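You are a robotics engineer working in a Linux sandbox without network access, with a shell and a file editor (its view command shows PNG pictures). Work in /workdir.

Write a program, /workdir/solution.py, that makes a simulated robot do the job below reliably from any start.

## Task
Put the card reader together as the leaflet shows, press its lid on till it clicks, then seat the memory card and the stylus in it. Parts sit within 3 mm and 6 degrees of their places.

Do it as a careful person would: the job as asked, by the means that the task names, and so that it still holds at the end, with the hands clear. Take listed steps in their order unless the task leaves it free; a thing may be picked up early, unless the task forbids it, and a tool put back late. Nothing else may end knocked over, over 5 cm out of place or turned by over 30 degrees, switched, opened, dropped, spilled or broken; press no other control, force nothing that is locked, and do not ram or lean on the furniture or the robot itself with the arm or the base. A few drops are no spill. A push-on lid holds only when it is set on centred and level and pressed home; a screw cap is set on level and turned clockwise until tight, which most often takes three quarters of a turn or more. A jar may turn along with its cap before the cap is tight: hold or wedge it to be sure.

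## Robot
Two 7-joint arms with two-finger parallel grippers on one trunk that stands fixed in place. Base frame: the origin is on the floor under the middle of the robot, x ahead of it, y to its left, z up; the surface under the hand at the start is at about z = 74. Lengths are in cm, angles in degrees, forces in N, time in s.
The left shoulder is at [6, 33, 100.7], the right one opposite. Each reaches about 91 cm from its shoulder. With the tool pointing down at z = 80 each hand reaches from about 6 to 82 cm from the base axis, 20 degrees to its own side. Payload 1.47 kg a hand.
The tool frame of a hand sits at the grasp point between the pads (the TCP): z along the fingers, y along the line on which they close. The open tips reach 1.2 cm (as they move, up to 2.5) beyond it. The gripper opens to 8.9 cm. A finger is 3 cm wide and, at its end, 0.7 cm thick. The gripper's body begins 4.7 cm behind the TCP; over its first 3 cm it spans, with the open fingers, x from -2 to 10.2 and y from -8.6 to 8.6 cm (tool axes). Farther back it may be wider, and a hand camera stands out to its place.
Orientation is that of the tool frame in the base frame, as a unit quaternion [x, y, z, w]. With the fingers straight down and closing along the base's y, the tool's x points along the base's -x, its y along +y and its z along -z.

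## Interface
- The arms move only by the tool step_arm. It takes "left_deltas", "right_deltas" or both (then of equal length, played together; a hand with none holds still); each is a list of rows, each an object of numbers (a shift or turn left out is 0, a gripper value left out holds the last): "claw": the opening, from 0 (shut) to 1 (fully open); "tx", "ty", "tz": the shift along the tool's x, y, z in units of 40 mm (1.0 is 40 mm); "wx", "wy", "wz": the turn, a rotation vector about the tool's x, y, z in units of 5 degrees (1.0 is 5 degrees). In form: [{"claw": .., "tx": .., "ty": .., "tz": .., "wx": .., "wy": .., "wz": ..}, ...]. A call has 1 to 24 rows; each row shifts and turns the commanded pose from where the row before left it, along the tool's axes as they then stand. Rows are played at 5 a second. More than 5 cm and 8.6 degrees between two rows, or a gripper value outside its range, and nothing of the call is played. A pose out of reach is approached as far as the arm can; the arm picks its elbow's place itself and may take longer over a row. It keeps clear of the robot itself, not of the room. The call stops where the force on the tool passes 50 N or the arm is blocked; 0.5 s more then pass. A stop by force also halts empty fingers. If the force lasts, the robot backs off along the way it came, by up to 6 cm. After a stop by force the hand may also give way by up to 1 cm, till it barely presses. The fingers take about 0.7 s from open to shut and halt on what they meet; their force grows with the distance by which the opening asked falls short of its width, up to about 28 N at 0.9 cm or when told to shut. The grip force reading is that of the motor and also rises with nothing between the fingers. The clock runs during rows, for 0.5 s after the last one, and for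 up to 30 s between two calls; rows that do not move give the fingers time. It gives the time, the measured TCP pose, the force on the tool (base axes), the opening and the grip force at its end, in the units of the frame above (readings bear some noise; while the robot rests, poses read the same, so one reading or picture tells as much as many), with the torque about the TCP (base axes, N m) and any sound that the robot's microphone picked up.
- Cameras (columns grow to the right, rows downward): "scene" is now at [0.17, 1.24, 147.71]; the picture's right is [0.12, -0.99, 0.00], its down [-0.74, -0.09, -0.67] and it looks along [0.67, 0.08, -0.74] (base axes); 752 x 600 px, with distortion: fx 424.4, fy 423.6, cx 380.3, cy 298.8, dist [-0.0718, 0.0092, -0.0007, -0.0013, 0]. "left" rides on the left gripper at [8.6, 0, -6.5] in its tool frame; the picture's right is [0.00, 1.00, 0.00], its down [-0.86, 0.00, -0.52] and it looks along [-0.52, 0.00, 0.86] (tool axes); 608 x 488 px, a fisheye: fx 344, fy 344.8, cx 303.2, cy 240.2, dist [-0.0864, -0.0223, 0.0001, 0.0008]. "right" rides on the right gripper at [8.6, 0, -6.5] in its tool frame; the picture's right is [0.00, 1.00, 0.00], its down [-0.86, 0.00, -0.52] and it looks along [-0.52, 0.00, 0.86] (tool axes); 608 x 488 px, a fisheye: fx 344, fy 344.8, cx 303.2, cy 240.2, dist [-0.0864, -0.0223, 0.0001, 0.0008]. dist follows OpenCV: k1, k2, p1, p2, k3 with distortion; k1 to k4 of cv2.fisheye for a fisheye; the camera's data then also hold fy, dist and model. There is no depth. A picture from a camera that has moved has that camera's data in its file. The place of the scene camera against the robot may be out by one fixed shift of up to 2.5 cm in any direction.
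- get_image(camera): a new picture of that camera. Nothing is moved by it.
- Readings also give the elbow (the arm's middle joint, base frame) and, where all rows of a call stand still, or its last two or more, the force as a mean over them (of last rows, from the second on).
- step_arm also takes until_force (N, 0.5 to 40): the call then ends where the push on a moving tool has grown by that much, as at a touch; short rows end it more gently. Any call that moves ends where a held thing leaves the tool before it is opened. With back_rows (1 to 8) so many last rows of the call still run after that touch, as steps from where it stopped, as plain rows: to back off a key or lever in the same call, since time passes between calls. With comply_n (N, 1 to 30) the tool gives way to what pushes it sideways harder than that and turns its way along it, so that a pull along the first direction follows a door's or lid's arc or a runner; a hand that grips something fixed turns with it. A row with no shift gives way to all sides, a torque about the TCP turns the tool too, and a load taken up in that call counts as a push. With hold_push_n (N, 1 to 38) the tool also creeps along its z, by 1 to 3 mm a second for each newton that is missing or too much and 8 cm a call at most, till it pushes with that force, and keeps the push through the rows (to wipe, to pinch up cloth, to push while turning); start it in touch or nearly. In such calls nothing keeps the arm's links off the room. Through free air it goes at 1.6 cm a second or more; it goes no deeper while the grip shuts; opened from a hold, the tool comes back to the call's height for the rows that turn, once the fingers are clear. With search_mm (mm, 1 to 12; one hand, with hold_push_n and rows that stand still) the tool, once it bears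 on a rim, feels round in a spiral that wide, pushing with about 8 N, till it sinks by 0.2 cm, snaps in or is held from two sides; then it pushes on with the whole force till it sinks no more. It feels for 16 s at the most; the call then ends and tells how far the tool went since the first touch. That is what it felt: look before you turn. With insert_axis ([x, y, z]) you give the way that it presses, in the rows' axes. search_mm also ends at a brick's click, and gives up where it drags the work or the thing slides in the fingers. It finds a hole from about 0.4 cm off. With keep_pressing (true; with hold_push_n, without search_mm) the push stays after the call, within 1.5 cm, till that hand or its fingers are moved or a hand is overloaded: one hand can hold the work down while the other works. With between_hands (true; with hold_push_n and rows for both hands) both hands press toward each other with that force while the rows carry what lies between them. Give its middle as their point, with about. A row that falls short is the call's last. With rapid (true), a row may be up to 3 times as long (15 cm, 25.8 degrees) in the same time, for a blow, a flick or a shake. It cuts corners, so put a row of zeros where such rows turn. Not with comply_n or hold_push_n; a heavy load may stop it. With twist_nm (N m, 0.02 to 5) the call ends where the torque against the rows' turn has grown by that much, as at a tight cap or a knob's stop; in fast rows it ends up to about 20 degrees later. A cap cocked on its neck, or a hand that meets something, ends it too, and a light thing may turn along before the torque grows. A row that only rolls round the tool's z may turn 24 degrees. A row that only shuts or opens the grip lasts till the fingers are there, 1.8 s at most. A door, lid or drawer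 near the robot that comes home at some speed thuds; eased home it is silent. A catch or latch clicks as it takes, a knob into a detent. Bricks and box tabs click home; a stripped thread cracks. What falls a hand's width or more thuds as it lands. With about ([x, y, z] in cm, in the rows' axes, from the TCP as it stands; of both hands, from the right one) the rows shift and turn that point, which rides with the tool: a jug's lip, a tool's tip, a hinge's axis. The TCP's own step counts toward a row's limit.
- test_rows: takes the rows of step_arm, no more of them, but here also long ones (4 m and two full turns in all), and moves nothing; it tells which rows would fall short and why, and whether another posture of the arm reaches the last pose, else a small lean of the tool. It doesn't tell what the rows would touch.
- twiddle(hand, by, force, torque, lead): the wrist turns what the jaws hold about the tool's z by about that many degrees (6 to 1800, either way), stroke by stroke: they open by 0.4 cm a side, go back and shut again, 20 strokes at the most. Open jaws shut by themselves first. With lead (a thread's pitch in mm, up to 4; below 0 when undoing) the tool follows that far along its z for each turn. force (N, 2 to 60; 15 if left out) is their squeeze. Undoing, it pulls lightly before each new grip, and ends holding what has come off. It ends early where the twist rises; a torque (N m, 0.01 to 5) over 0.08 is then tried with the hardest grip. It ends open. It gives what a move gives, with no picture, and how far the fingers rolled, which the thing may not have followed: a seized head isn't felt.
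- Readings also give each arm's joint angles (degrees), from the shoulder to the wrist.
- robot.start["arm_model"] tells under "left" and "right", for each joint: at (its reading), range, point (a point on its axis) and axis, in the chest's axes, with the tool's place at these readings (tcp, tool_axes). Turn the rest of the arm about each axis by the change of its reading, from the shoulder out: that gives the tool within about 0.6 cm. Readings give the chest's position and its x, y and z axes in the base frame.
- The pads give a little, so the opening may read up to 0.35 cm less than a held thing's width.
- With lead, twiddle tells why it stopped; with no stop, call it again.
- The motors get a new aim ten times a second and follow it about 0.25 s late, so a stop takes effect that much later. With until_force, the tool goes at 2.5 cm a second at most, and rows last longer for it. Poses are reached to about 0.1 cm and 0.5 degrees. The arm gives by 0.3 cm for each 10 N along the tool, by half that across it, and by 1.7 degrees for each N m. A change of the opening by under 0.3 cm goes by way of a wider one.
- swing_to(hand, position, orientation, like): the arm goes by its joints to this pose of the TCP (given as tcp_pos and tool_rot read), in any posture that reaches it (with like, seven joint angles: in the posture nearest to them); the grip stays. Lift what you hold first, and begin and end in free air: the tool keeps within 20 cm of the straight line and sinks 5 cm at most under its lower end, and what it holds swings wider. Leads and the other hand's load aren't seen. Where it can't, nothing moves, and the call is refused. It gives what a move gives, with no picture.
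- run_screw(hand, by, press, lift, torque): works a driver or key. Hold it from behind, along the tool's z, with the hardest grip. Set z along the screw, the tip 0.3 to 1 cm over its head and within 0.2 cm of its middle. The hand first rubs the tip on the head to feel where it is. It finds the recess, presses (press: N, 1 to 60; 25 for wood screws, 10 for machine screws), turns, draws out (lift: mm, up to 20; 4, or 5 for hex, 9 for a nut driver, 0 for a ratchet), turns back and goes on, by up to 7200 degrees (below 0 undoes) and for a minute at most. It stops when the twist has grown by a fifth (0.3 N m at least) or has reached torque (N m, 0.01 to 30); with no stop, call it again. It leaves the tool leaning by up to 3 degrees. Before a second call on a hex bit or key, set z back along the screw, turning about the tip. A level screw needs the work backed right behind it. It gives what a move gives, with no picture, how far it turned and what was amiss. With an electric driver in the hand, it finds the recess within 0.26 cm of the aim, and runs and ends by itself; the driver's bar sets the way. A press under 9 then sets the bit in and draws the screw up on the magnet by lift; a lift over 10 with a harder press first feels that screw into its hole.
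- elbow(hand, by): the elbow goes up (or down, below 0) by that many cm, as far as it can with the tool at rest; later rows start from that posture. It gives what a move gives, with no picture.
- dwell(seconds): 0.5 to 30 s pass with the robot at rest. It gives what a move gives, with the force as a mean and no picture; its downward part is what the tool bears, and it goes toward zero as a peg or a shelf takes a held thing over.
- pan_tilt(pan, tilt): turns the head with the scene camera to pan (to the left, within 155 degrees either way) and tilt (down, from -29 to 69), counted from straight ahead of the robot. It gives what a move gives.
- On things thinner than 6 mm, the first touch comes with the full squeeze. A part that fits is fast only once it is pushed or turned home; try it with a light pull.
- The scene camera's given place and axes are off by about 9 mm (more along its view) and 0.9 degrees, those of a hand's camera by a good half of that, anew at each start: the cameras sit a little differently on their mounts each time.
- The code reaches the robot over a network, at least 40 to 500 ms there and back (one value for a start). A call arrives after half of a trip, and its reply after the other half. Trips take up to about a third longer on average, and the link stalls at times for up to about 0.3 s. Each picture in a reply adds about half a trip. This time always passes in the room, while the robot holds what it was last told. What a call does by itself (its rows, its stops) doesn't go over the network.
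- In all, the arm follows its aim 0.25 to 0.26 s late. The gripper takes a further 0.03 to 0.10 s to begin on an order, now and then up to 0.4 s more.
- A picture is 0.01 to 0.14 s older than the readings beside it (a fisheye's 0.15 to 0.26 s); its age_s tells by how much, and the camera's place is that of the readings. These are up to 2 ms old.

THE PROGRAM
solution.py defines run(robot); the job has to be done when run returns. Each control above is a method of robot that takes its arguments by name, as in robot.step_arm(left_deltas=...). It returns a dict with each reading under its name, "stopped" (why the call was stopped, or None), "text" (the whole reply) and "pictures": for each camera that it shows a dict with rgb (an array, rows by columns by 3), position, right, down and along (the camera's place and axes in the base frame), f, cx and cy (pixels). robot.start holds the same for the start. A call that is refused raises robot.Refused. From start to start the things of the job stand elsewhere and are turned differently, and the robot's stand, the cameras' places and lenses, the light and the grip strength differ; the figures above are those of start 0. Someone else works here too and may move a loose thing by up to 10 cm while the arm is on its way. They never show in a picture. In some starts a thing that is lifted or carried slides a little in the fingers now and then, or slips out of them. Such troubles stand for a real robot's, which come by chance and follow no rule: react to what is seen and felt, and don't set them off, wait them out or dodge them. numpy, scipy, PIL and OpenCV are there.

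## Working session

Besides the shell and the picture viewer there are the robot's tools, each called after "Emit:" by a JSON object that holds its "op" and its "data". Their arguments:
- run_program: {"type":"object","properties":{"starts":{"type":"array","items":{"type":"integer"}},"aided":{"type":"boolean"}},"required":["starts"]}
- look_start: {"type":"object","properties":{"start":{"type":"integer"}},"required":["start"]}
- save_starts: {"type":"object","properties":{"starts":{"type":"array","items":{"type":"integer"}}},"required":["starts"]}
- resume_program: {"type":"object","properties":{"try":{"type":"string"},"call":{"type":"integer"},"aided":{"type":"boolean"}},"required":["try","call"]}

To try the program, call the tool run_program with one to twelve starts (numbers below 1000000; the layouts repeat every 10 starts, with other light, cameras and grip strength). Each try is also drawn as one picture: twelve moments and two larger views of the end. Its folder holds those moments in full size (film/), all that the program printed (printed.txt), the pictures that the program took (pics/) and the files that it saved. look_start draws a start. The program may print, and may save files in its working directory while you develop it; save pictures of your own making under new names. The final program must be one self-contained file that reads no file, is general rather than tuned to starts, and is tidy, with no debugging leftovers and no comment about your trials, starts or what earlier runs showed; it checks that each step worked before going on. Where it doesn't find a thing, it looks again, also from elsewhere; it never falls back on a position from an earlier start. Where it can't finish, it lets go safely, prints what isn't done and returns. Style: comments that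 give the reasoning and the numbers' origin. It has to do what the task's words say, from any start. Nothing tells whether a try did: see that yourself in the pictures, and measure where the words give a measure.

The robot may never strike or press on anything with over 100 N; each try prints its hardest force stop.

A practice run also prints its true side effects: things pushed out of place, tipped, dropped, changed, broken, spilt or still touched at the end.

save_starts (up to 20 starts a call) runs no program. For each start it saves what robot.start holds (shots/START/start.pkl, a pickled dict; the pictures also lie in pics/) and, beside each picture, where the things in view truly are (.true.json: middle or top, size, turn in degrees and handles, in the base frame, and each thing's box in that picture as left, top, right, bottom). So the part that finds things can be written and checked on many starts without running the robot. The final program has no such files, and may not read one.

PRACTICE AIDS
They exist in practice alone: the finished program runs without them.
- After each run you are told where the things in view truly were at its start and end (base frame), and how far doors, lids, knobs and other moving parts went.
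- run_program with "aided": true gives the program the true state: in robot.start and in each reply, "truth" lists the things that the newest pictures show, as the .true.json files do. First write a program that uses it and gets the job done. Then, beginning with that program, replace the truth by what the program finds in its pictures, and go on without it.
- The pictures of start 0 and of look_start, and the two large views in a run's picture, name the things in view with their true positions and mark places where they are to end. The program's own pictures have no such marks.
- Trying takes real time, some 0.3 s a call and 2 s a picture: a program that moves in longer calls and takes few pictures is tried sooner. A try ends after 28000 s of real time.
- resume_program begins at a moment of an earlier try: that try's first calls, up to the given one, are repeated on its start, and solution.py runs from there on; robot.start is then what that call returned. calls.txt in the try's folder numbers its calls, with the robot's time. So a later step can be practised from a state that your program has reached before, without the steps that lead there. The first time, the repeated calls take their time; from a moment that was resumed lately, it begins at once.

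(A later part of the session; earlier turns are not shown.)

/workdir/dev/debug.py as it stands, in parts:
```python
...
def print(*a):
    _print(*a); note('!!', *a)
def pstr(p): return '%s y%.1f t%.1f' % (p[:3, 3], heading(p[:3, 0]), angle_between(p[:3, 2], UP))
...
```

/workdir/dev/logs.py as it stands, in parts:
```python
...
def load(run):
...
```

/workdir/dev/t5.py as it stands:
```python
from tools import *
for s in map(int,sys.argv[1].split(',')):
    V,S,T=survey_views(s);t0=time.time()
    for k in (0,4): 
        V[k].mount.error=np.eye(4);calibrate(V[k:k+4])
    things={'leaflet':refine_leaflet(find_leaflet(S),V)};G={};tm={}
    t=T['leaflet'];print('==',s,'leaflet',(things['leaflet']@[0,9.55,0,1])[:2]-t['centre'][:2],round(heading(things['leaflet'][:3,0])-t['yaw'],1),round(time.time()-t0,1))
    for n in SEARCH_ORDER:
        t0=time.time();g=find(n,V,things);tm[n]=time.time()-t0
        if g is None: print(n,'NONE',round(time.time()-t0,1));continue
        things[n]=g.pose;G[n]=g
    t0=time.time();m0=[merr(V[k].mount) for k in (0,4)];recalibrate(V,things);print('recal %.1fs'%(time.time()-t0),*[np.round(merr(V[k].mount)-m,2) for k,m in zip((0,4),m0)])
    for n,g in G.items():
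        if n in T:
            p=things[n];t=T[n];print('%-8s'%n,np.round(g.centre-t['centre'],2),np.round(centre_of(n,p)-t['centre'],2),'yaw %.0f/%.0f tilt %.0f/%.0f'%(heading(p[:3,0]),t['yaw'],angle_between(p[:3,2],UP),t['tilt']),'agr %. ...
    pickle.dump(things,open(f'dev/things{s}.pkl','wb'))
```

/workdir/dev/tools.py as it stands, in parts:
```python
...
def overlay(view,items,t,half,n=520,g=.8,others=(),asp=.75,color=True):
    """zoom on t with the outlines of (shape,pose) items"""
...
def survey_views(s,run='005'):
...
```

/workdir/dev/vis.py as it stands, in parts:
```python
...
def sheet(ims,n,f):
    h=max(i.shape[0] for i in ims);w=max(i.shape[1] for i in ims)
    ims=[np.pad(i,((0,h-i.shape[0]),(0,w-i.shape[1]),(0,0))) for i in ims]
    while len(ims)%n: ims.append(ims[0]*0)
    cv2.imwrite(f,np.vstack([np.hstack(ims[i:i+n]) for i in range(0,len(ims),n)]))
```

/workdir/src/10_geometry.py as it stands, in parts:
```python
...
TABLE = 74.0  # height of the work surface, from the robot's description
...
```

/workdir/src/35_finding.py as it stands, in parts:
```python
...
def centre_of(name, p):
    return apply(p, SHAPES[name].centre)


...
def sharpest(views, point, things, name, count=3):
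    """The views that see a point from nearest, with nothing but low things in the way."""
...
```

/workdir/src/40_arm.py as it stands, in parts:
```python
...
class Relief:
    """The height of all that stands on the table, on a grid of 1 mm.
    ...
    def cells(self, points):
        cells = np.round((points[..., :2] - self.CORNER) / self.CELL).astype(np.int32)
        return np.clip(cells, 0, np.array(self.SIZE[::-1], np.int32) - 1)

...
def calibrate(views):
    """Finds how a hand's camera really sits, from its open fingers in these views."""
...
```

```bash
cd /workdir && export OMP_NUM_THREADS=1; python dev/t8.py 0,3,8,5 > /tmp/a.txt 2>&1 &  cd /workdir; OMP_NUM_THREADS=1 python dev/t8.py 1,2,4 > /tmp/b.txt 2>&1; wait; cat /tmp/a.txt /tmp/b.txt | sed 's/array//g' | cut -c1-170
```

```text
== 0
   shell aside stylus ('right', 'w2.68', 'cost 11.3', '', 'tilt 8->15', 'grasp', ([-0.  , -2.86,  6.87]), 'tool x,y at goal', ([0.8, 0.5]), ([ 0.5, -0.9]))
   shell ('right', 'w5.00', 'cost 4.1', 'final', 'tilt 15->15', 'grasp', ([0.61, 0.  , 3.08]), 'tool x,y at goal', ([1., 0.]), ([ 0., -1.]))
   board ('right', 'w0.78', 'cost 3.8', 'final', 'tilt 0->0', 'grasp', ([-0.2 ,  1.2 ,  3.43]), 'tool x,y at goal', ([-1.,  0.]), ([0., 1.]))
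   battery ('right', 'w2.80', 'cost 4.2', 'final', 'tilt 0->0', 'grasp', ([0.  , 0.  , 3.83]), 'tool x,y at goal', ([-1.,  0.]), ([0., 1.]))
   sleeve ('right', 'w1.10', 'cost 5.1', 'final', 'tilt 0->0', 'grasp', ([0.  , 0.  , 4.66]), 'tool x,y at goal', ([-1.,  0.]), ([0., 1.]))
   button ('right', 'w1.28', 'cost 4.5', 'final', 'tilt 0->0', 'grasp', ([-0.4 ,  0.  ,  3.42]), 'tool x,y at goal', ([-0., -1.]), ([-1.,  0.]))
   pipe ('right', 'w0.98', 'cost 5.6', 'final', 'tilt 0->0', 'grasp', ([-0.8 ,  0.  ,  3.97]), 'tool x,y at goal', ([ 0.7, -0.7]), ([-0.7, -0.7]))
   lid ('left', 'w5.60', 'cost 3.8', 'final', 'tilt 0->0', 'grasp', ([0.  , 0.  , 3.39]), 'tool x,y at goal', ([-1.,  0.]), ([0., 1.]))
   card ('right', 'w0.21', 'cost 4.2', 'final', 'tilt 1->0', 'grasp', ([0.  , 0.  , 4.47]), 'tool x,y at goal', ([-1.,  0.]), ([0., 1.]))
   stylus ('left', 'w2.68', 'cost 6.8', 'final', 'tilt 45->45', 'grasp', ([-0.  , -2.23,  7.76]), 'tool x,y at goal', ([0. , 0.7]), ([ 1., -0.]))
== 3
   shell ('left', 'w5.00', 'cost 3.7', 'final', 'tilt 0->0', 'grasp', ([0.  , 0.  , 2.83]), 'tool x,y at goal', ([-1.,  0.]), ([0., 1.]))
   board ('left', 'w0.78', 'cost 4.5', 'final', 'tilt 16->0', 'grasp', ([-0.2 ,  1.2 ,  3.43]), 'tool x,y at goal', ([-1.,  0.]), ([0., 1.]))
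   battery ('left', 'w2.80', 'cost 4.1', 'final', 'tilt 0->0', 'grasp', ([0.  , 0.  , 3.83]), 'tool x,y at goal', ([-1.,  0.]), ([0., 1.]))
   sleeve ('left', 'w1.10', 'cost 5.0', 'final', 'tilt 0->0', 'grasp', ([0.  , 0.  , 4.48]), 'tool x,y at goal', ([-1.,  0.]), ([0., 1.]))
   button ('left', 'w1.28', 'cost 4.6', 'final', 'tilt 0->0', 'grasp', ([0.4 , 0.  , 3.42]), 'tool x,y at goal', ([0., 1.]), ([ 1., -0.]))
   pipe ('left', 'w0.98', 'cost 5.6', 'final', 'tilt 0->0', 'grasp', ([0.4 , 0.  , 4.15]), 'tool x,y at goal', ([-1.,  0.]), ([0., 1.]))
   lid ('left', 'w5.60', 'cost 3.2', 'final', 'tilt 0->0', 'grasp', ([0.4 , 0.  , 3.39]), 'tool x,y at goal', ([-1.,  0.]), ([0., 1.]))
   card ('left', 'w0.21', 'cost 4.1', 'final', 'tilt 1->0', 'grasp', ([0.  , 0.  , 4.47]), 'tool x,y at goal', ([-1.,  0.]), ([0., 1.]))
   stylus ('right', 'w2.10', 'cost 3.2', 'final', 'tilt 0->0', 'grasp', ([0.  , 0.  , 8.21]), 'tool x,y at goal', ([ 1., -0.]), ([-0., -1.]))
== 8
   shell ('left', 'w5.00', 'cost 3.8', 'final', 'tilt 0->0', 'grasp', ([0.  , 0.  , 2.83]), 'tool x,y at goal', ([1., 0.]), ([ 0., -1.]))
   board ('left', 'w0.78', 'cost 3.8', 'final', 'tilt 0->0', 'grasp', ([-0.2 ,  1.2 ,  3.43]), 'tool x,y at goal', ([-1.,  0.]), ([0., 1.]))
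   battery ('left', 'w2.80', 'cost 4.4', 'final', 'tilt 0->0', 'grasp', ([0.4 , 0.  , 3.83]), 'tool x,y at goal', ([-1.,  0.]), ([0., 1.]))
   sleeve ('left', 'w1.10', 'cost 5.0', 'final', 'tilt 1->0', 'grasp', ([0.  , 0.  , 4.66]), 'tool x,y at goal', ([ 1., -0.]), ([-0., -1.]))
   button ('left', 'w1.28', 'cost 4.4', 'final', 'tilt 0->0', 'grasp', ([0.4 , 0.  , 3.42]), 'tool x,y at goal', ([0., 1.]), ([ 1., -0.]))
   pipe aside card None
   lid ('right', 'w5.60', 'cost 3.3', 'final', 'tilt 0->0', 'grasp', ([0.  , 0.  , 3.39]), 'tool x,y at goal', ([1., 0.]), ([ 0., -1.]))
   card ('right', 'w0.21', 'cost 6.0', 'final', 'tilt 16->15', 'grasp', ([-0.86,  0.  ,  4.8 ]), 'tool x,y at goal', ([-1.,  0.]), ([0., 1.]))
   stylus ('left', 'w2.68', 'cost 10.2', 'final', 'tilt 52->30', 'grasp', ([-0.  , -2.4 ,  7.86]), 'tool x,y at goal', ([0. , 0.9]), ([ 1., -0.]))
== 5
   shell aside stylus ('right', 'w2.68', 'cost 11.2', '', 'tilt 7->15', 'grasp', ([-0.  , -2.86,  6.87]), 'tool x,y at goal', ([0.5, 0.8]), ([ 0.9, -0.5]))
   shell ('right', 'w5.00', 'cost 3.8', 'final', 'tilt 0->0', 'grasp', ([0.  , 0.  , 2.83]), 'tool x,y at goal', ([1., 0.]), ([ 0., -1.]))
   board ('right', 'w0.78', 'cost 4.9', 'final', 'tilt 15->15', 'grasp', ([-0.72,  1.2 ,  3.66]), 'tool x,y at goal', ([1., 0.]), ([ 0., -1.]))
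   battery ('left', 'w2.80', 'cost 4.2', 'final', 'tilt 0->0', 'grasp', ([0.  , 0.  , 3.83]), 'tool x,y at goal', ([ 1., -0.]), ([-0., -1.]))
   sleeve ('right', 'w1.10', 'cost 5.2', 'final', 'tilt 0->0', 'grasp', ([-0.4 ,  0.  ,  4.48]), 'tool x,y at goal', ([ 1., -0.]), ([-0., -1.]))
   button ('left', 'w1.28', 'cost 4.4', 'final', 'tilt 0->0', 'grasp', ([0.4 , 0.  , 3.42]), 'tool x,y at goal', ([0., 1.]), ([ 1., -0.]))
   pipe ('right', 'w0.98', 'cost 6.2', 'final', 'tilt 0->0', 'grasp', ([-0.8 ,  0.  ,  3.97]), 'tool x,y at goal', ([ 0.7, -0.7]), ([-0.7, -0.7]))
   lid ('left', 'w5.60', 'cost 3.5', 'final', 'tilt 0->0', 'grasp', ([1.6 , 0.  , 3.39]), 'tool x,y at goal', ([1., 0.]), ([ 0., -1.]))
   card ('right', 'w0.21', 'cost 3.9', 'final', 'tilt 1->0', 'grasp', ([0.  , 0.  , 4.47]), 'tool x,y at goal', ([-1.,  0.]), ([0., 1.]))
   stylus ('left', 'w2.68', 'cost 6.8', 'final', 'tilt 45->45', 'grasp', ([-0.  , -2.23,  7.76]), 'tool x,y at goal', ([0. , 0.7]), ([ 1., -0.]))
== 1
   shell aside stylus ('left', 'w2.68', 'cost 10.9', '', 'tilt 16->15', 'grasp', ([0.  , 2.05, 7.21]), 'tool x,y at goal', ([ 0.8, -0.5]), ([-0.5, -0.9]))
   shell ('left', 'w5.00', 'cost 3.8', 'final', 'tilt 0->0', 'grasp', ([0.  , 0.  , 2.83]), 'tool x,y at goal', ([-1.,  0.]), ([0., 1.]))
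   board ('left', 'w0.78', 'cost 4.0', 'final', 'tilt 0->0', 'grasp', ([-0.2 ,  1.2 ,  3.43]), 'tool x,y at goal', ([1., 0.]), ([ 0., -1.]))
   battery ('right', 'w2.80', 'cost 4.3', 'final', 'tilt 0->0', 'grasp', ([0.  , 0.  , 3.83]), 'tool x,y at goal', ([ 1., -0.]), ([-0., -1.]))
   sleeve ('left', 'w1.10', 'cost 5.0', 'final', 'tilt 0->0', 'grasp', ([0.  , 0.  , 4.66]), 'tool x,y at goal', ([-1.,  0.]), ([0., 1.]))
   button ('left', 'w1.28', 'cost 4.4', 'final', 'tilt 0->0', 'grasp', ([0.4 , 0.  , 3.42]), 'tool x,y at goal', ([0., 1.]), ([ 1., -0.]))
   pipe ('right', 'w0.98', 'cost 5.7', 'final', 'tilt 0->0', 'grasp', ([-0.8 ,  0.  ,  3.97]), 'tool x,y at goal', ([ 0.7, -0.7]), ([-0.7, -0.7]))
   lid ('left', 'w5.60', 'cost 3.4', 'final', 'tilt 0->0', 'grasp', ([-0.4 ,  0.  ,  3.39]), 'tool x,y at goal', ([1., 0.]), ([ 0., -1.]))
   card ('right', 'w0.21', 'cost 4.7', 'final', 'tilt 16->15', 'grasp', ([0.86, 0.  , 4.8 ]), 'tool x,y at goal', ([1., 0.]), ([ 0., -1.]))
   stylus ('right', 'w2.68', 'cost 6.8', 'final', 'tilt 45->45', 'grasp', ([-0.  , -2.23,  7.76]), 'tool x,y at goal', ([-0. , -0.7]), ([-1.,  0.]))
== 2
   shell aside stylus ('left', 'w6.90', 'cost 13.2', '', 'tilt 9->30', 'grasp', ([0.16, 1.87, 3.45]), 'tool x,y at goal', ([0.8, 0.4]), ([ 0.5, -0.9]))
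   shell ('left', 'w5.00', 'cost 3.9', 'final', 'tilt 0->0', 'grasp', ([0.  , 0.  , 2.83]), 'tool x,y at goal', ([-1.,  0.]), ([0., 1.]))
   board ('left', 'w0.78', 'cost 4.3', 'final', 'tilt 15->15', 'grasp', ([-0.72,  1.2 ,  3.66]), 'tool x,y at goal', ([1., 0.]), ([ 0., -1.]))
   battery ('left', 'w2.80', 'cost 4.2', 'final', 'tilt 0->0', 'grasp', ([0.  , 0.  , 3.83]), 'tool x,y at goal', ([ 1., -0.]), ([-0., -1.]))
   sleeve ('left', 'w1.10', 'cost 6.8', 'final', 'tilt 30->30', 'grasp', ([-0.32,  0.  ,  4.35]), 'tool x,y at goal', ([0.2, 0.8]), ([ 1. , -0.3]))
   button ('right', 'w1.28', 'cost 4.5', 'final', 'tilt 0->0', 'grasp', ([-0.4 ,  0.  ,  3.42]), 'tool x,y at goal', ([-0., -1.]), ([-1.,  0.]))
   pipe ('right', 'w0.98', 'cost 5.6', 'final', 'tilt 0->0', 'grasp', ([-0.8 ,  0.  ,  3.97]), 'tool x,y at goal', ([ 0.7, -0.7]), ([-0.7, -0.7]))
   lid ('left', 'w5.60', 'cost 3.3', 'final', 'tilt 0->0', 'grasp', ([0.  , 0.  , 3.39]), 'tool x,y at goal', ([-1.,  0.]), ([0., 1.]))
   card ('right', 'w0.21', 'cost 8.0', 'final', 'tilt 46->45', 'grasp', ([-1.58,  0.  ,  4.88]), 'tool x,y at goal', ([0.7, 0. ]), ([ 0., -1.]))
   stylus ('right', 'w2.68', 'cost 6.8', 'final', 'tilt 45->45', 'grasp', ([-0.  , -2.23,  7.76]), 'tool x,y at goal', ([-0. , -0.7]), ([-1.,  0.]))
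== 4
   shell aside stylus ('right', 'w2.68', 'cost 10.8', '', 'tilt 15->15', 'grasp', ([-0.  , -2.05,  7.21]), 'tool x,y at goal', ([-0.5,  0.8]), ([0.9, 0.5]))
   shell aside board ('right', 'w3.00', 'cost 8.5', '', 'tilt 20->30', 'grasp', ([-0.2 ,  0.78,  3.27]), 'tool x,y at goal', ([ 0.8, -0.4]), ([-0.5, -0.9]))
   shell ('left', 'w5.00', 'cost 3.7', 'final', 'tilt 0->0', 'grasp', ([0.  , 0.  , 2.83]), 'tool x,y at goal', ([-1.,  0.]), ([0., 1.]))
   board ('left', 'w0.78', 'cost 4.0', 'final', 'tilt 0->0', 'grasp', ([-0.2 ,  1.2 ,  3.43]), 'tool x,y at goal', ([-1.,  0.]), ([0., 1.]))
   battery ('left', 'w2.80', 'cost 4.1', 'final', 'tilt 0->0', 'grasp', ([0.  , 0.  , 3.83]), 'tool x,y at goal', ([-1.,  0.]), ([0., 1.]))
   sleeve ('left', 'w1.10', 'cost 5.6', 'final', 'tilt 16->15', 'grasp', ([-0.4 ,  0.  ,  4.43]), 'tool x,y at goal', ([0., 1.]), ([ 1., -0.]))
   button ('right', 'w1.28', 'cost 4.5', 'final', 'tilt 0->0', 'grasp', ([-0.4 ,  0.  ,  3.42]), 'tool x,y at goal', ([-0., -1.]), ([-1.,  0.]))
   pipe ('left', 'w0.98', 'cost 6.7', 'final', 'tilt 15->15', 'grasp', ([-0.02,  0.  ,  4.22]), 'tool x,y at goal', ([0.9, 0.3]), ([ 0.3, -1. ]))
   lid ('left', 'w5.60', 'cost 3.3', 'final', 'tilt 1->0', 'grasp', ([0.  , 0.  , 3.39]), 'tool x,y at goal', ([-1.,  0.]), ([0., 1.]))
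   card ('right', 'w0.21', 'cost 4.0', 'final', 'tilt 1->0', 'grasp', ([0.  , 0.  , 4.47]), 'tool x,y at goal', ([1., 0.]), ([ 0., -1.]))
   stylus ('right', 'w2.68', 'cost 6.8', 'final', 'tilt 45->45', 'grasp', ([-0.  , -2.23,  7.76]), 'tool x,y at goal', ([-0. , -0.7]), ([-1.,  0.]))
```

```bash
cd /workdir && export OMP_NUM_THREADS=1; python dev/t5.py 8 | cut -c1-110; cat > dev/top.py <<'EOF'
from t8 import *
def top(things,c,half=10,s=40,items=()):
    r=Relief(things);u,v=np.meshgrid(np.arange(int(2*half*s))/s-half,np.arange(int(2*half*s))/s-half)
    P=np.stack([c[0]-v,c[1]-u],-1);k=r.cells(P);h=r.bare[k[...,1],k[...,0]]-TABLE
    im=cv2.applyColorMap(np.clip(np.sqrt(h/6)*255,0,255).astype(np.uint8),cv2.COLORMAP_VIRIDIS)
    for pts in items:
        for q in pts: cv2.circle(im,(int((c[1]-q[1]+half)*s),int((c[0]-q[0]+half)*s)),1,(0,0,255),-1)
    return im
if __name__=='__main__':
    V,S,T=survey_views(8);th=pickle.load(open('dev/things8.pkl','rb'));print(T['pipe']);print({k:pstr(p) for k,p in th.items()})
    for k in (0,4): 
        V[k].mount.error=np.eye(4);calibrate(V[k:k+4])
    c=centre_of('pipe',th['pipe'])
    sheet([top(th,c,8,40)]+[overlay(v,[],c,7,n=640) for v in sharpest(V,c,th,'pipe',2)],3,'/tmp/a.png')
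EOF
python dev/top.py
```

```text
== 8 leaflet [0.057 0.072] -0.2 7.4
recal 4.0s [ 0.09 -0.04 -0.07  0.06 -0.44  0.03] [-0.04  0.01 -0.    0.11  0.18 -0.04]
lid      [0.01 0.07 0.  ] [-0.09 -0.05  0.  ] yaw 60/60 tilt 0/0 agr 0.63 4.3s 
battery  [-0.15  0.16 -0.  ] [-0.16 -0.02 -0.  ] yaw 41/40 tilt 0/0 agr 0.65 1.7s 
board    [-0.04  0.13 -0.01] [-0.1   0.01 -0.01] yaw -134/-134 tilt 0/0 agr 0.52 6.5s 
button   [-0.07 -0.1  -0.  ] [-0.12 -0.04 -0.  ] yaw 20/123 tilt 0/0 agr 0.71 3.6s 
pipe     [-0.1  -0.05 -0.03] [-0.12  0.02 -0.05] yaw -11/-170 tilt 86/90 agr 0.72 0.9s 
card     [-0.12 -0.04 -0.  ] [-0.16  0.03  0.01] yaw -90/-90 tilt 8/8 agr 0.80 0.3s free
sleeve   [ 0.06  0.11 -0.  ] [-0.06  0.04  0.  ] yaw -32/-179 tilt 0/0 agr 0.57 2.3s 
stylus   [-0.13 -0.12  0.05] [-0.08 -0.03 -0.  ] yaw -165/-166 tilt 77/77 agr 0.72 18.6s free
shell    [-0.04 -0.05  0.05] [-0.07 -0.    0.05] yaw -75/-75 tilt 0/0 agr 0.72 4.2s 
{'name': 'light pipe', 'centre': [73.8, -12.6, 74.5], 'size': [1.0, 1.0, 2.4], 'yaw': -170.0, 'tilt': 90, 'foot_top_z': [73.9, 75.1]}
{'leaflet': '[83.81  -4.387 74.   ] yaw -78.16 tilt 0.00', 'stand': '[ 72.434 -19.974  74.   ] yaw 90.20 tilt 0.00', 'rack': '[ 63.914 -13.481  74.   ] yaw 90.02 tilt 0.00', 'cradle': '[62.397 19.982 74.   ] yaw 90.13 tilt 0.00', 'card holder': '[71.932 -8.487 74.   ] yaw 90.07 tilt 0.00', 'lid': '[50.81  13.548 74.   ] yaw 60.38 tilt 0.00', 'battery': '[74.543 23.184 74.   ] yaw 40.96 tilt 0.00', 'board': '[63.499 11.009 74.   ] yaw -134.16 tilt 0.00', 'button': '[57.583  5.462 74.   ] yaw 20.38 tilt 0.00', 'pipe': '[ 73.532 -11.392  74.369] yaw -10.98 tilt 85.94', 'card': '[71.821 -8.474 74.428] yaw -90.05 tilt 7.83', 'sleeve': '[64.239  1.339 74.   ] yaw -32.43 tilt 0.00', 'stylus': '[ 67.278 -17.769  74.243] yaw -164.91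 tilt 77.33', 'shell': '[ 49.63  -14.202  74.   ] yaw -74.99 tilt 0.00'}
```

View /tmp/a.png

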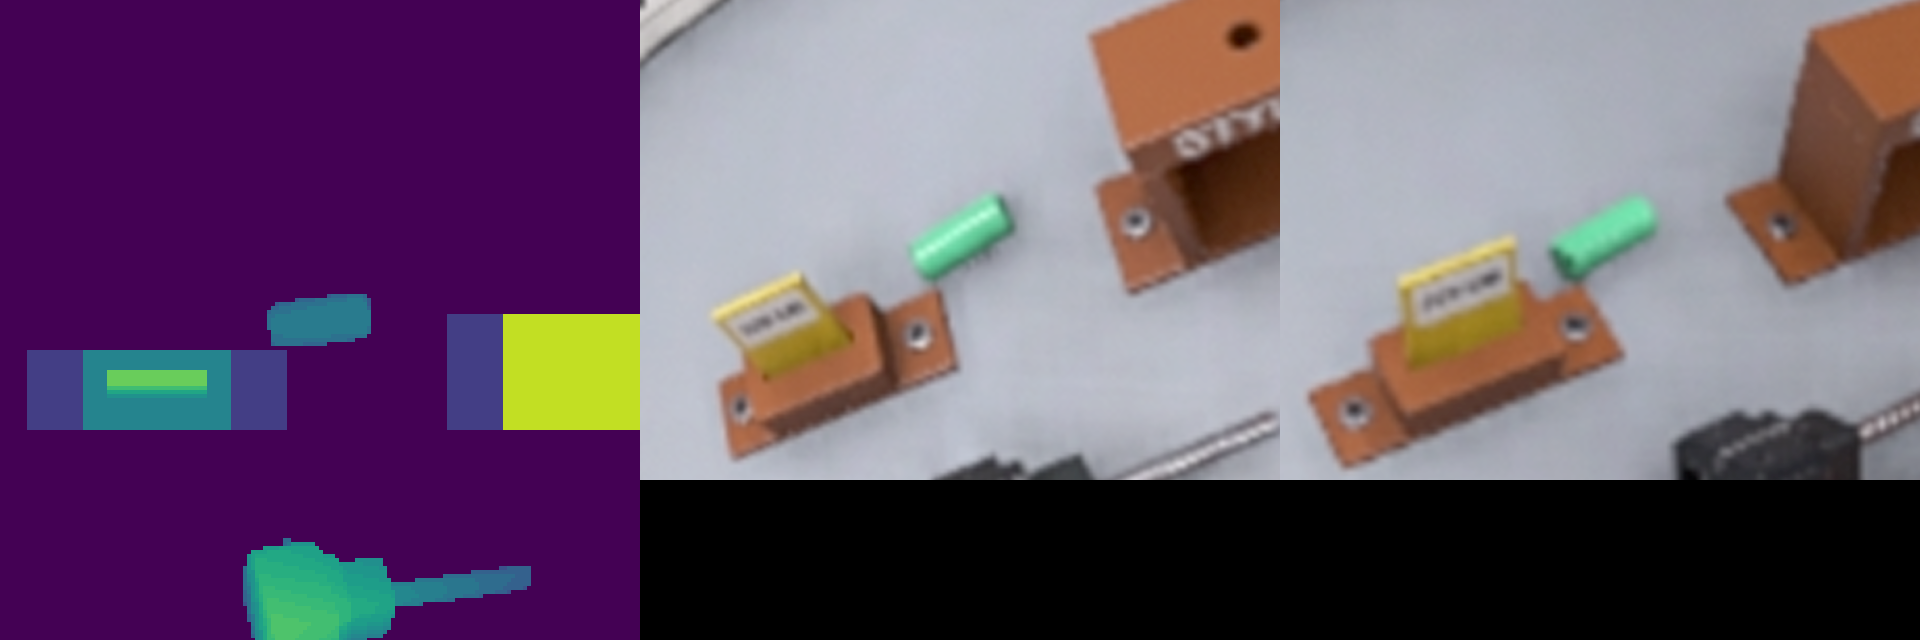

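Emit:
{"op": "run_program", "data": {"starts": [0,1,2,3,4,8], "aided": true}}

```text
start 0: the program ran to its end; ended at 1788 s after 907 calls; force stops 0; side effects: none; picture: runs/010_start0/film.png
truly, at the start (base frame, cm): reader shell middle [67.7, -1.1, 74.6], turned -98.0 degrees; circuit board middle [58.3, -1.9, 74.8], turned -156.0 degrees; battery pack middle [53.8, 14.2, 74.9], turned -7.0 degrees; brass sleeve middle [49.3, -4.8, 75.4], turned -64.0 degrees; red button middle [52.3, -0.2, 75.1], turned 164.0 degrees; light pipe middle [68.4, -18.6, 75.2], turned -106.0 degrees; memory card middle [72.0, -13.5, 76.0], turned -90.0 degrees; reader stylus tool middle [68.7, -2.4, 75.6], turned -13.0 degrees; reader lid middle [72.2, 12.4, 75.2], turned -98.0 degrees
truly, at the end (base frame, cm): reader shell middle [49.0, -19.9, 74.6], turned -60.0 degrees; red button middle [47.0, -18.0, 76.4], turned -12.0 degrees; memory card middle [72.0, -13.5, 76.0], turned -90.0 degrees; reader stylus tool middle [42.1, -12.9, 75.0], turned 150.0 degrees; reader lid middle [49.0, -19.9, 75.8], turned -60.0 degrees
shell: the fingers missed the shell
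pipe: the pipe has slid too far in the fingers
button: the button lies differently from what was thought
lid: the reader is not where it was
lid: the board is nowhere to be seen
battery: the board is nowhere to be seen
battery: the board is nowhere to be seen
battery: the board is nowhere to be seen
battery: the board is nowhere to be seen
battery: the board is nowhere to be seen
battery: the board is nowhere to be seen
battery: the board is nowhere to be seen
battery: the board is nowhere to be seen
battery: the board is nowhere to be seen
battery: the board is nowhere to be seen
battery: the board is nowhere to be seen
battery: the board is nowhere to be seen
battery: the board is nowhere to be seen
Not in place: battery, sleeve, button, pipe, lid, card, stylus
calls 907 real 2496 cpu 318

start 1: the program ran to its end; ended at 1712 s after 818 calls; force stops 0; side effects: none; picture: runs/010_start1/film.png
truly, at the start (base frame, cm): reader shell middle [64.0, 7.6, 74.6], turned -64.0 degrees; circuit board middle [54.6, 16.2, 74.8], turned 1.0 degrees; battery pack middle [43.7, 9.7, 74.9], turned -60.0 degrees; brass sleeve middle [53.3, -8.4, 75.4], turned 59.0 degrees; red button middle [58.0, -3.2, 75.1], turned 32.0 degrees; light pipe middle [58.1, -11.6, 75.2], turned 44.0 degrees; memory card middle [72.0, -3.5, 76.0], turned -90.0 degrees; reader stylus tool middle [65.6, 4.8, 76.2], turned -54.0 degrees; reader lid middle [73.9, 42.8, 75.2], turned -3.0 degrees
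truly, at the end (base frame, cm): reader shell middle [43.0, 9.0, 74.6], turned -90.0 degrees; circuit board middle [43.0, 10.4, 75.5], turned -90.0 degrees; brass sleeve middle [44.6, 6.1, 75.7], turned 154.0 degrees; red button middle [42.2, 11.8, 76.4], turned -167.0 degrees; light pipe middle [42.1, 9.7, 76.1], turned 168.0 degrees; memory card middle [72.0, -3.5, 76.0], turned -90.0 degrees; reader stylus tool middle [40.9, 20.1, 75.0], turned -120.0 degrees; reader lid middle [43.0, 9.0, 75.8], turned -90.0 degrees
board: the fingers missed the board
board: the right arm did not arrive: stopped in row 1 (right hand): the held thing left the tool; the commanded pose is now the measured one
lid: the reader is not where it was
lid: the board is nowhere to be seen
battery: the board is nowhere to be seen
battery: the board is nowhere to be seen
battery: the board is nowhere to be seen
battery: the board is nowhere to be seen
battery: the board is nowhere to be seen
battery: the board is nowhere to be seen
battery: the board is nowhere to be seen
battery: the board is nowhere to be seen
battery: the board is nowhere to be seen
battery: the board is nowhere to be seen
battery: the board is nowhere to be seen
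battery: the board is nowhere to be seen
battery: the board is nowhere to be seen
Not in place: battery, sleeve, button, pipe, lid, card, stylus
calls 818 real 2371 cpu 277

start 2: the program ran to its end; ended at 549 s after 263 calls; force stops 0; side effects: none; picture: runs/010_start2/film.png
truly, at the start (base frame, cm): reader shell middle [69.6, 9.3, 74.6], turned -122.0 degrees; circuit board middle [78.3, 29.5, 74.8], turned 130.0 degrees; battery pack middle [60.6, 19.9, 74.9], turned 30.0 degrees; brass sleeve middle [78.5, 1.0, 75.4], turned -132.0 degrees; red button middle [59.5, -17.0, 75.1], turned -2.0 degrees; light pipe middle [63.9, -18.0, 75.2], turned -172.0 degrees; memory card middle [77.0, -8.5, 76.0], turned -90.0 degrees; reader stylus tool middle [70.3, 7.5, 75.7], turned -140.0 degrees; reader lid middle [60.9, -2.8, 75.2], turned 171.0 degrees
truly, at the end (base frame, cm): reader shell middle [44.1, -0.5, 74.6], turned 0.0 degrees; circuit board middle [42.7, -0.5, 75.5], turned 0.0 degrees; battery pack middle [47.0, -1.3, 75.2], turned -180.0 degrees; brass sleeve middle [78.5, 1.0, 75.4], turned -132.0 degrees; red button middle [59.5, -17.0, 75.1], turned -2.0 degrees; light pipe middle [63.9, -18.0, 75.2], turned -172.0 degrees; memory card middle [77.0, -8.5, 76.0], turned -90.0 degrees; reader stylus tool middle [45.7, 16.9, 75.0], turned 32.0 degrees; reader lid middle [60.9, -2.8, 75.2], turned 171.0 degrees
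board: the right arm did not arrive: stopped in row 9 (left hand): the held thing left the tool; the commanded pose is now the measured one
battery: the battery is not where it was
sleeve: the left arm did not arrive: fell short
sleeve: the left arm did not arrive: fell short
sleeve: the left arm did not arrive: fell short
sleeve: the left arm did not arrive: fell short
sleeve: the left arm did not arrive: fell short
sleeve: the left arm did not arrive: fell short
sleeve: the left arm did not arrive: fell short
sleeve: the left arm did not arrive: fell short
sleeve: the left arm did not arrive: fell short
sleeve: the left arm did not arrive: fell short
sleeve: the left arm did not arrive: fell short
sleeve: the left arm did not arrive: fell short
sleeve: the left arm did not arrive: fell short
sleeve: the left arm did not arrive: fell short
Not in place: sleeve, button, pipe, lid, card, stylus
calls 263 real 595 cpu 122

start 3: the program ran to its end; ended at 662 s after 247 calls; force stops 0; side effects: none; picture: runs/010_start3/film.png
truly, at the start (base frame, cm): reader shell middle [48.8, -14.1, 74.6], turned 12.0 degrees; circuit board middle [59.1, 26.1, 75.4], turned 32.0 degrees; battery pack middle [60.0, 14.1, 74.9], turned -91.0 degrees; brass sleeve middle [59.3, 18.9, 75.4], turned 140.0 degrees; red button middle [42.9, 5.6, 75.1], turned 164.0 degrees; light pipe middle [56.5, -1.5, 75.2], turned 48.0 degrees; memory card middle [67.0, 1.5, 76.0], turned -90.0 degrees; reader stylus tool middle [67.1, -5.4, 77.4], turned -13.0 degrees; reader lid middle [58.6, 6.5, 75.2], turned 174.0 degrees
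truly, at the end (base frame, cm): reader shell middle [45.1, -7.4, 74.6], turned -2.0 degrees; circuit board middle [43.7, -7.4, 75.5], turned -2.0 degrees; brass sleeve middle [48.0, -6.0, 75.7], turned -59.0 degrees; red button middle [42.4, -8.1, 76.4], turned -177.0 degrees; light pipe middle [44.5, -8.3, 76.1], turned -41.0 degrees; memory card middle [67.0, 1.5, 76.0], turned -90.0 degrees; reader stylus tool middle [67.1, -5.4, 77.4], turned -13.0 degrees; reader lid middle [45.1, -7.4, 75.8], turned -2.0 degrees
sleeve: the left arm did not arrive: fell short
sleeve: the left arm did not arrive: fell short
sleeve: the left arm did not arrive: fell short
sleeve: the left arm did not arrive: fell short
sleeve: the left arm did not arrive: fell short
sleeve: the left arm did not arrive: fell short
sleeve: the left arm did not arrive: fell short
sleeve: the left arm did not arrive: fell short
sleeve: the left arm did not arrive: fell short
sleeve: the left arm did not arrive: fell short
sleeve: the left arm did not arrive: fell short
sleeve: the left arm did not arrive: fell short
sleeve: the left arm did not arrive: fell short
Not in place: sleeve, button, pipe, lid, card, stylus
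calls 247 real 867 cpu 270

start 4: the program ran to its end; ended at 177 s after 103 calls; force stops 0; side effects: rd stylus is still touched; picture: runs/010_start4/film.png
truly, at the start (base frame, cm): reader shell middle [66.1, 1.3, 74.6], turned -96.0 degrees; circuit board middle [70.9, 2.2, 75.5], turned -60.0 degrees; battery pack middle [64.7, 22.2, 74.9], turned 90.0 degrees; brass sleeve middle [74.4, 9.9, 75.4], turned -158.0 degrees; red button middle [67.9, -28.2, 75.1], turned 169.0 degrees; light pipe middle [76.7, 3.8, 75.2], turned 111.0 degrees; memory card middle [72.0, -13.5, 76.0], turned -90.0 degrees; reader stylus tool middle [62.8, 1.8, 75.4], turned -137.0 degrees; reader lid middle [52.9, 10.8, 75.2], turned -141.0 degrees
truly, at the end (base frame, cm): reader shell middle [66.1, 1.3, 74.6], turned -96.0 degrees; circuit board middle [70.9, 2.2, 75.5], turned -60.0 degrees; battery pack middle [64.7, 22.2, 74.9], turned 90.0 degrees; brass sleeve middle [74.4, 9.9, 75.4], turned -158.0 degrees; red button middle [67.9, -28.2, 75.1], turned 169.0 degrees; light pipe middle [76.7, 3.8, 75.2], turned 111.0 degrees; memory card middle [72.0, -13.5, 76.0], turned -90.0 degrees; reader stylus tool middle [56.2, 8.9, 85.0], turned -68.0 degrees; reader lid middle [52.9, 10.8, 75.2], turned -141.0 degrees; leaflet middle [90.4, -12.2, 87.3], turned -93.0 degrees
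shell: the right arm did not arrive: fell short
shell: the right arm did not arrive: fell short
shell: the right arm did not arrive: fell short
shell: the right arm did not arrive: fell short
shell: the right arm did not arrive: fell short
shell: the right arm did not arrive: fell short
shell: the right arm did not arrive: fell short
shell: the right arm did not arrive: fell short
shell: the right arm did not arrive: fell short
shell: the right arm did not arrive: fell short
shell: the right arm did not arrive: fell short
shell: the right arm did not arrive: fell short
shell: the right arm did not arrive: fell short
shell: the right arm did not arrive: fell short
the right arm did not arrive: fell short
Not in place: shell, board, battery, sleeve, button, pipe, lid, card, stylus
calls 103 real 259 cpu 58

start 8: the program ran to its end; ended at 2126 s after 850 calls; force stops 0; side effects: none; picture: runs/010_start8/film.png
truly, at the start (base frame, cm): reader shell middle [49.7, -14.2, 74.6], turned -75.0 degrees; circuit board middle [63.6, 11.0, 74.8], turned -134.0 degrees; battery pack middle [74.7, 23.2, 74.9], turned 40.0 degrees; brass sleeve middle [64.3, 1.3, 75.4], turned -179.0 degrees; red button middle [57.7, 5.5, 75.1], turned 123.0 degrees; light pipe middle [73.8, -12.6, 74.5], turned -170.0 degrees; memory card middle [72.2, -8.5, 76.0], turned -90.0 degrees; reader stylus tool middle [66.9, -14.4, 75.0], turned -166.0 degrees; reader lid middle [50.9, 13.6, 75.2], turned 60.0 degrees
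truly, at the end (base frame, cm): reader shell middle [45.9, 14.8, 74.6], turned 30.0 degrees; circuit board middle [44.7, 14.2, 75.5], turned 30.0 degrees; brass sleeve middle [47.7, 17.6, 75.7], turned 9.0 degrees; red button middle [43.9, 12.8, 76.4], turned 101.0 degrees; light pipe middle [45.8, 13.8, 76.1], turned -133.0 degrees; memory card middle [72.2, -8.5, 76.0], turned -90.0 degrees; reader stylus tool middle [66.9, -14.4, 75.0], turned -166.0 degrees; reader lid middle [45.9, 14.8, 75.8], turned 30.0 degrees
pipe: the left arm did not arrive: fell short
lid: the lid is not where it was
lid: the reader is not where it was
lid: the board is nowhere to be seen
battery: the board is nowhere to be seen
battery: the board is nowhere to be seen
battery: the board is nowhere to be seen
battery: the board is nowhere to be seen
battery: the board is nowhere to be seen
battery: the board is nowhere to be seen
battery: the board is nowhere to be seen
battery: the board is nowhere to be seen
battery: the board is nowhere to be seen
battery: the board is nowhere to be seen
battery: the board is nowhere to be seen
battery: the board is nowhere to be seen
battery: the board is nowhere to be seen
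Not in place: battery, sleeve, button, pipe, lid, card, stylus
calls 850 real 2722 cpu 308
```

```bash
cd /workdir; tail -5 /tmp/mem.txt; sort -k2 -n /tmp/mem.txt | tail -3; ps aux | grep -v grep | grep -E "mem|sleep" | head; wc -l src/*.py; ls runs
```

```text
19:12:11 349 1 0.03
19:12:31 406 1 0.50
19:12:51 353 1 0.36
19:13:11 346 1 0.26
19:13:31 332 1 0.18
19:02:50 1408 7 0.26
19:02:30 1415 7 0.37
19:04:30 1422 7 0.33
agent     4695  0.0  0.0   7696  3332 ?        S    19:13   0:00 sleep 20
  200 src/10_geometry.py
   89 src/20_parts.py
   65 src/25_hand.py
  248 src/30_vision.py
  294 src/35_finding.py
  250 src/40_arm.py
  160 src/50_grasps.py
  194 src/60_cell.py
  410 src/70_job.py
 1910 total
002_start0
003_start7
004_start6
005_start0
005_start1
005_start2
005_start3
005_start4
005_start5
005_start6
005_start7
005_start8
005_start9
006_start7
007_start7
008_start7
009_start0
009_start6
009_start7
010_start0
010_start1
010_start2
010_start3
010_start4
010_start8
```

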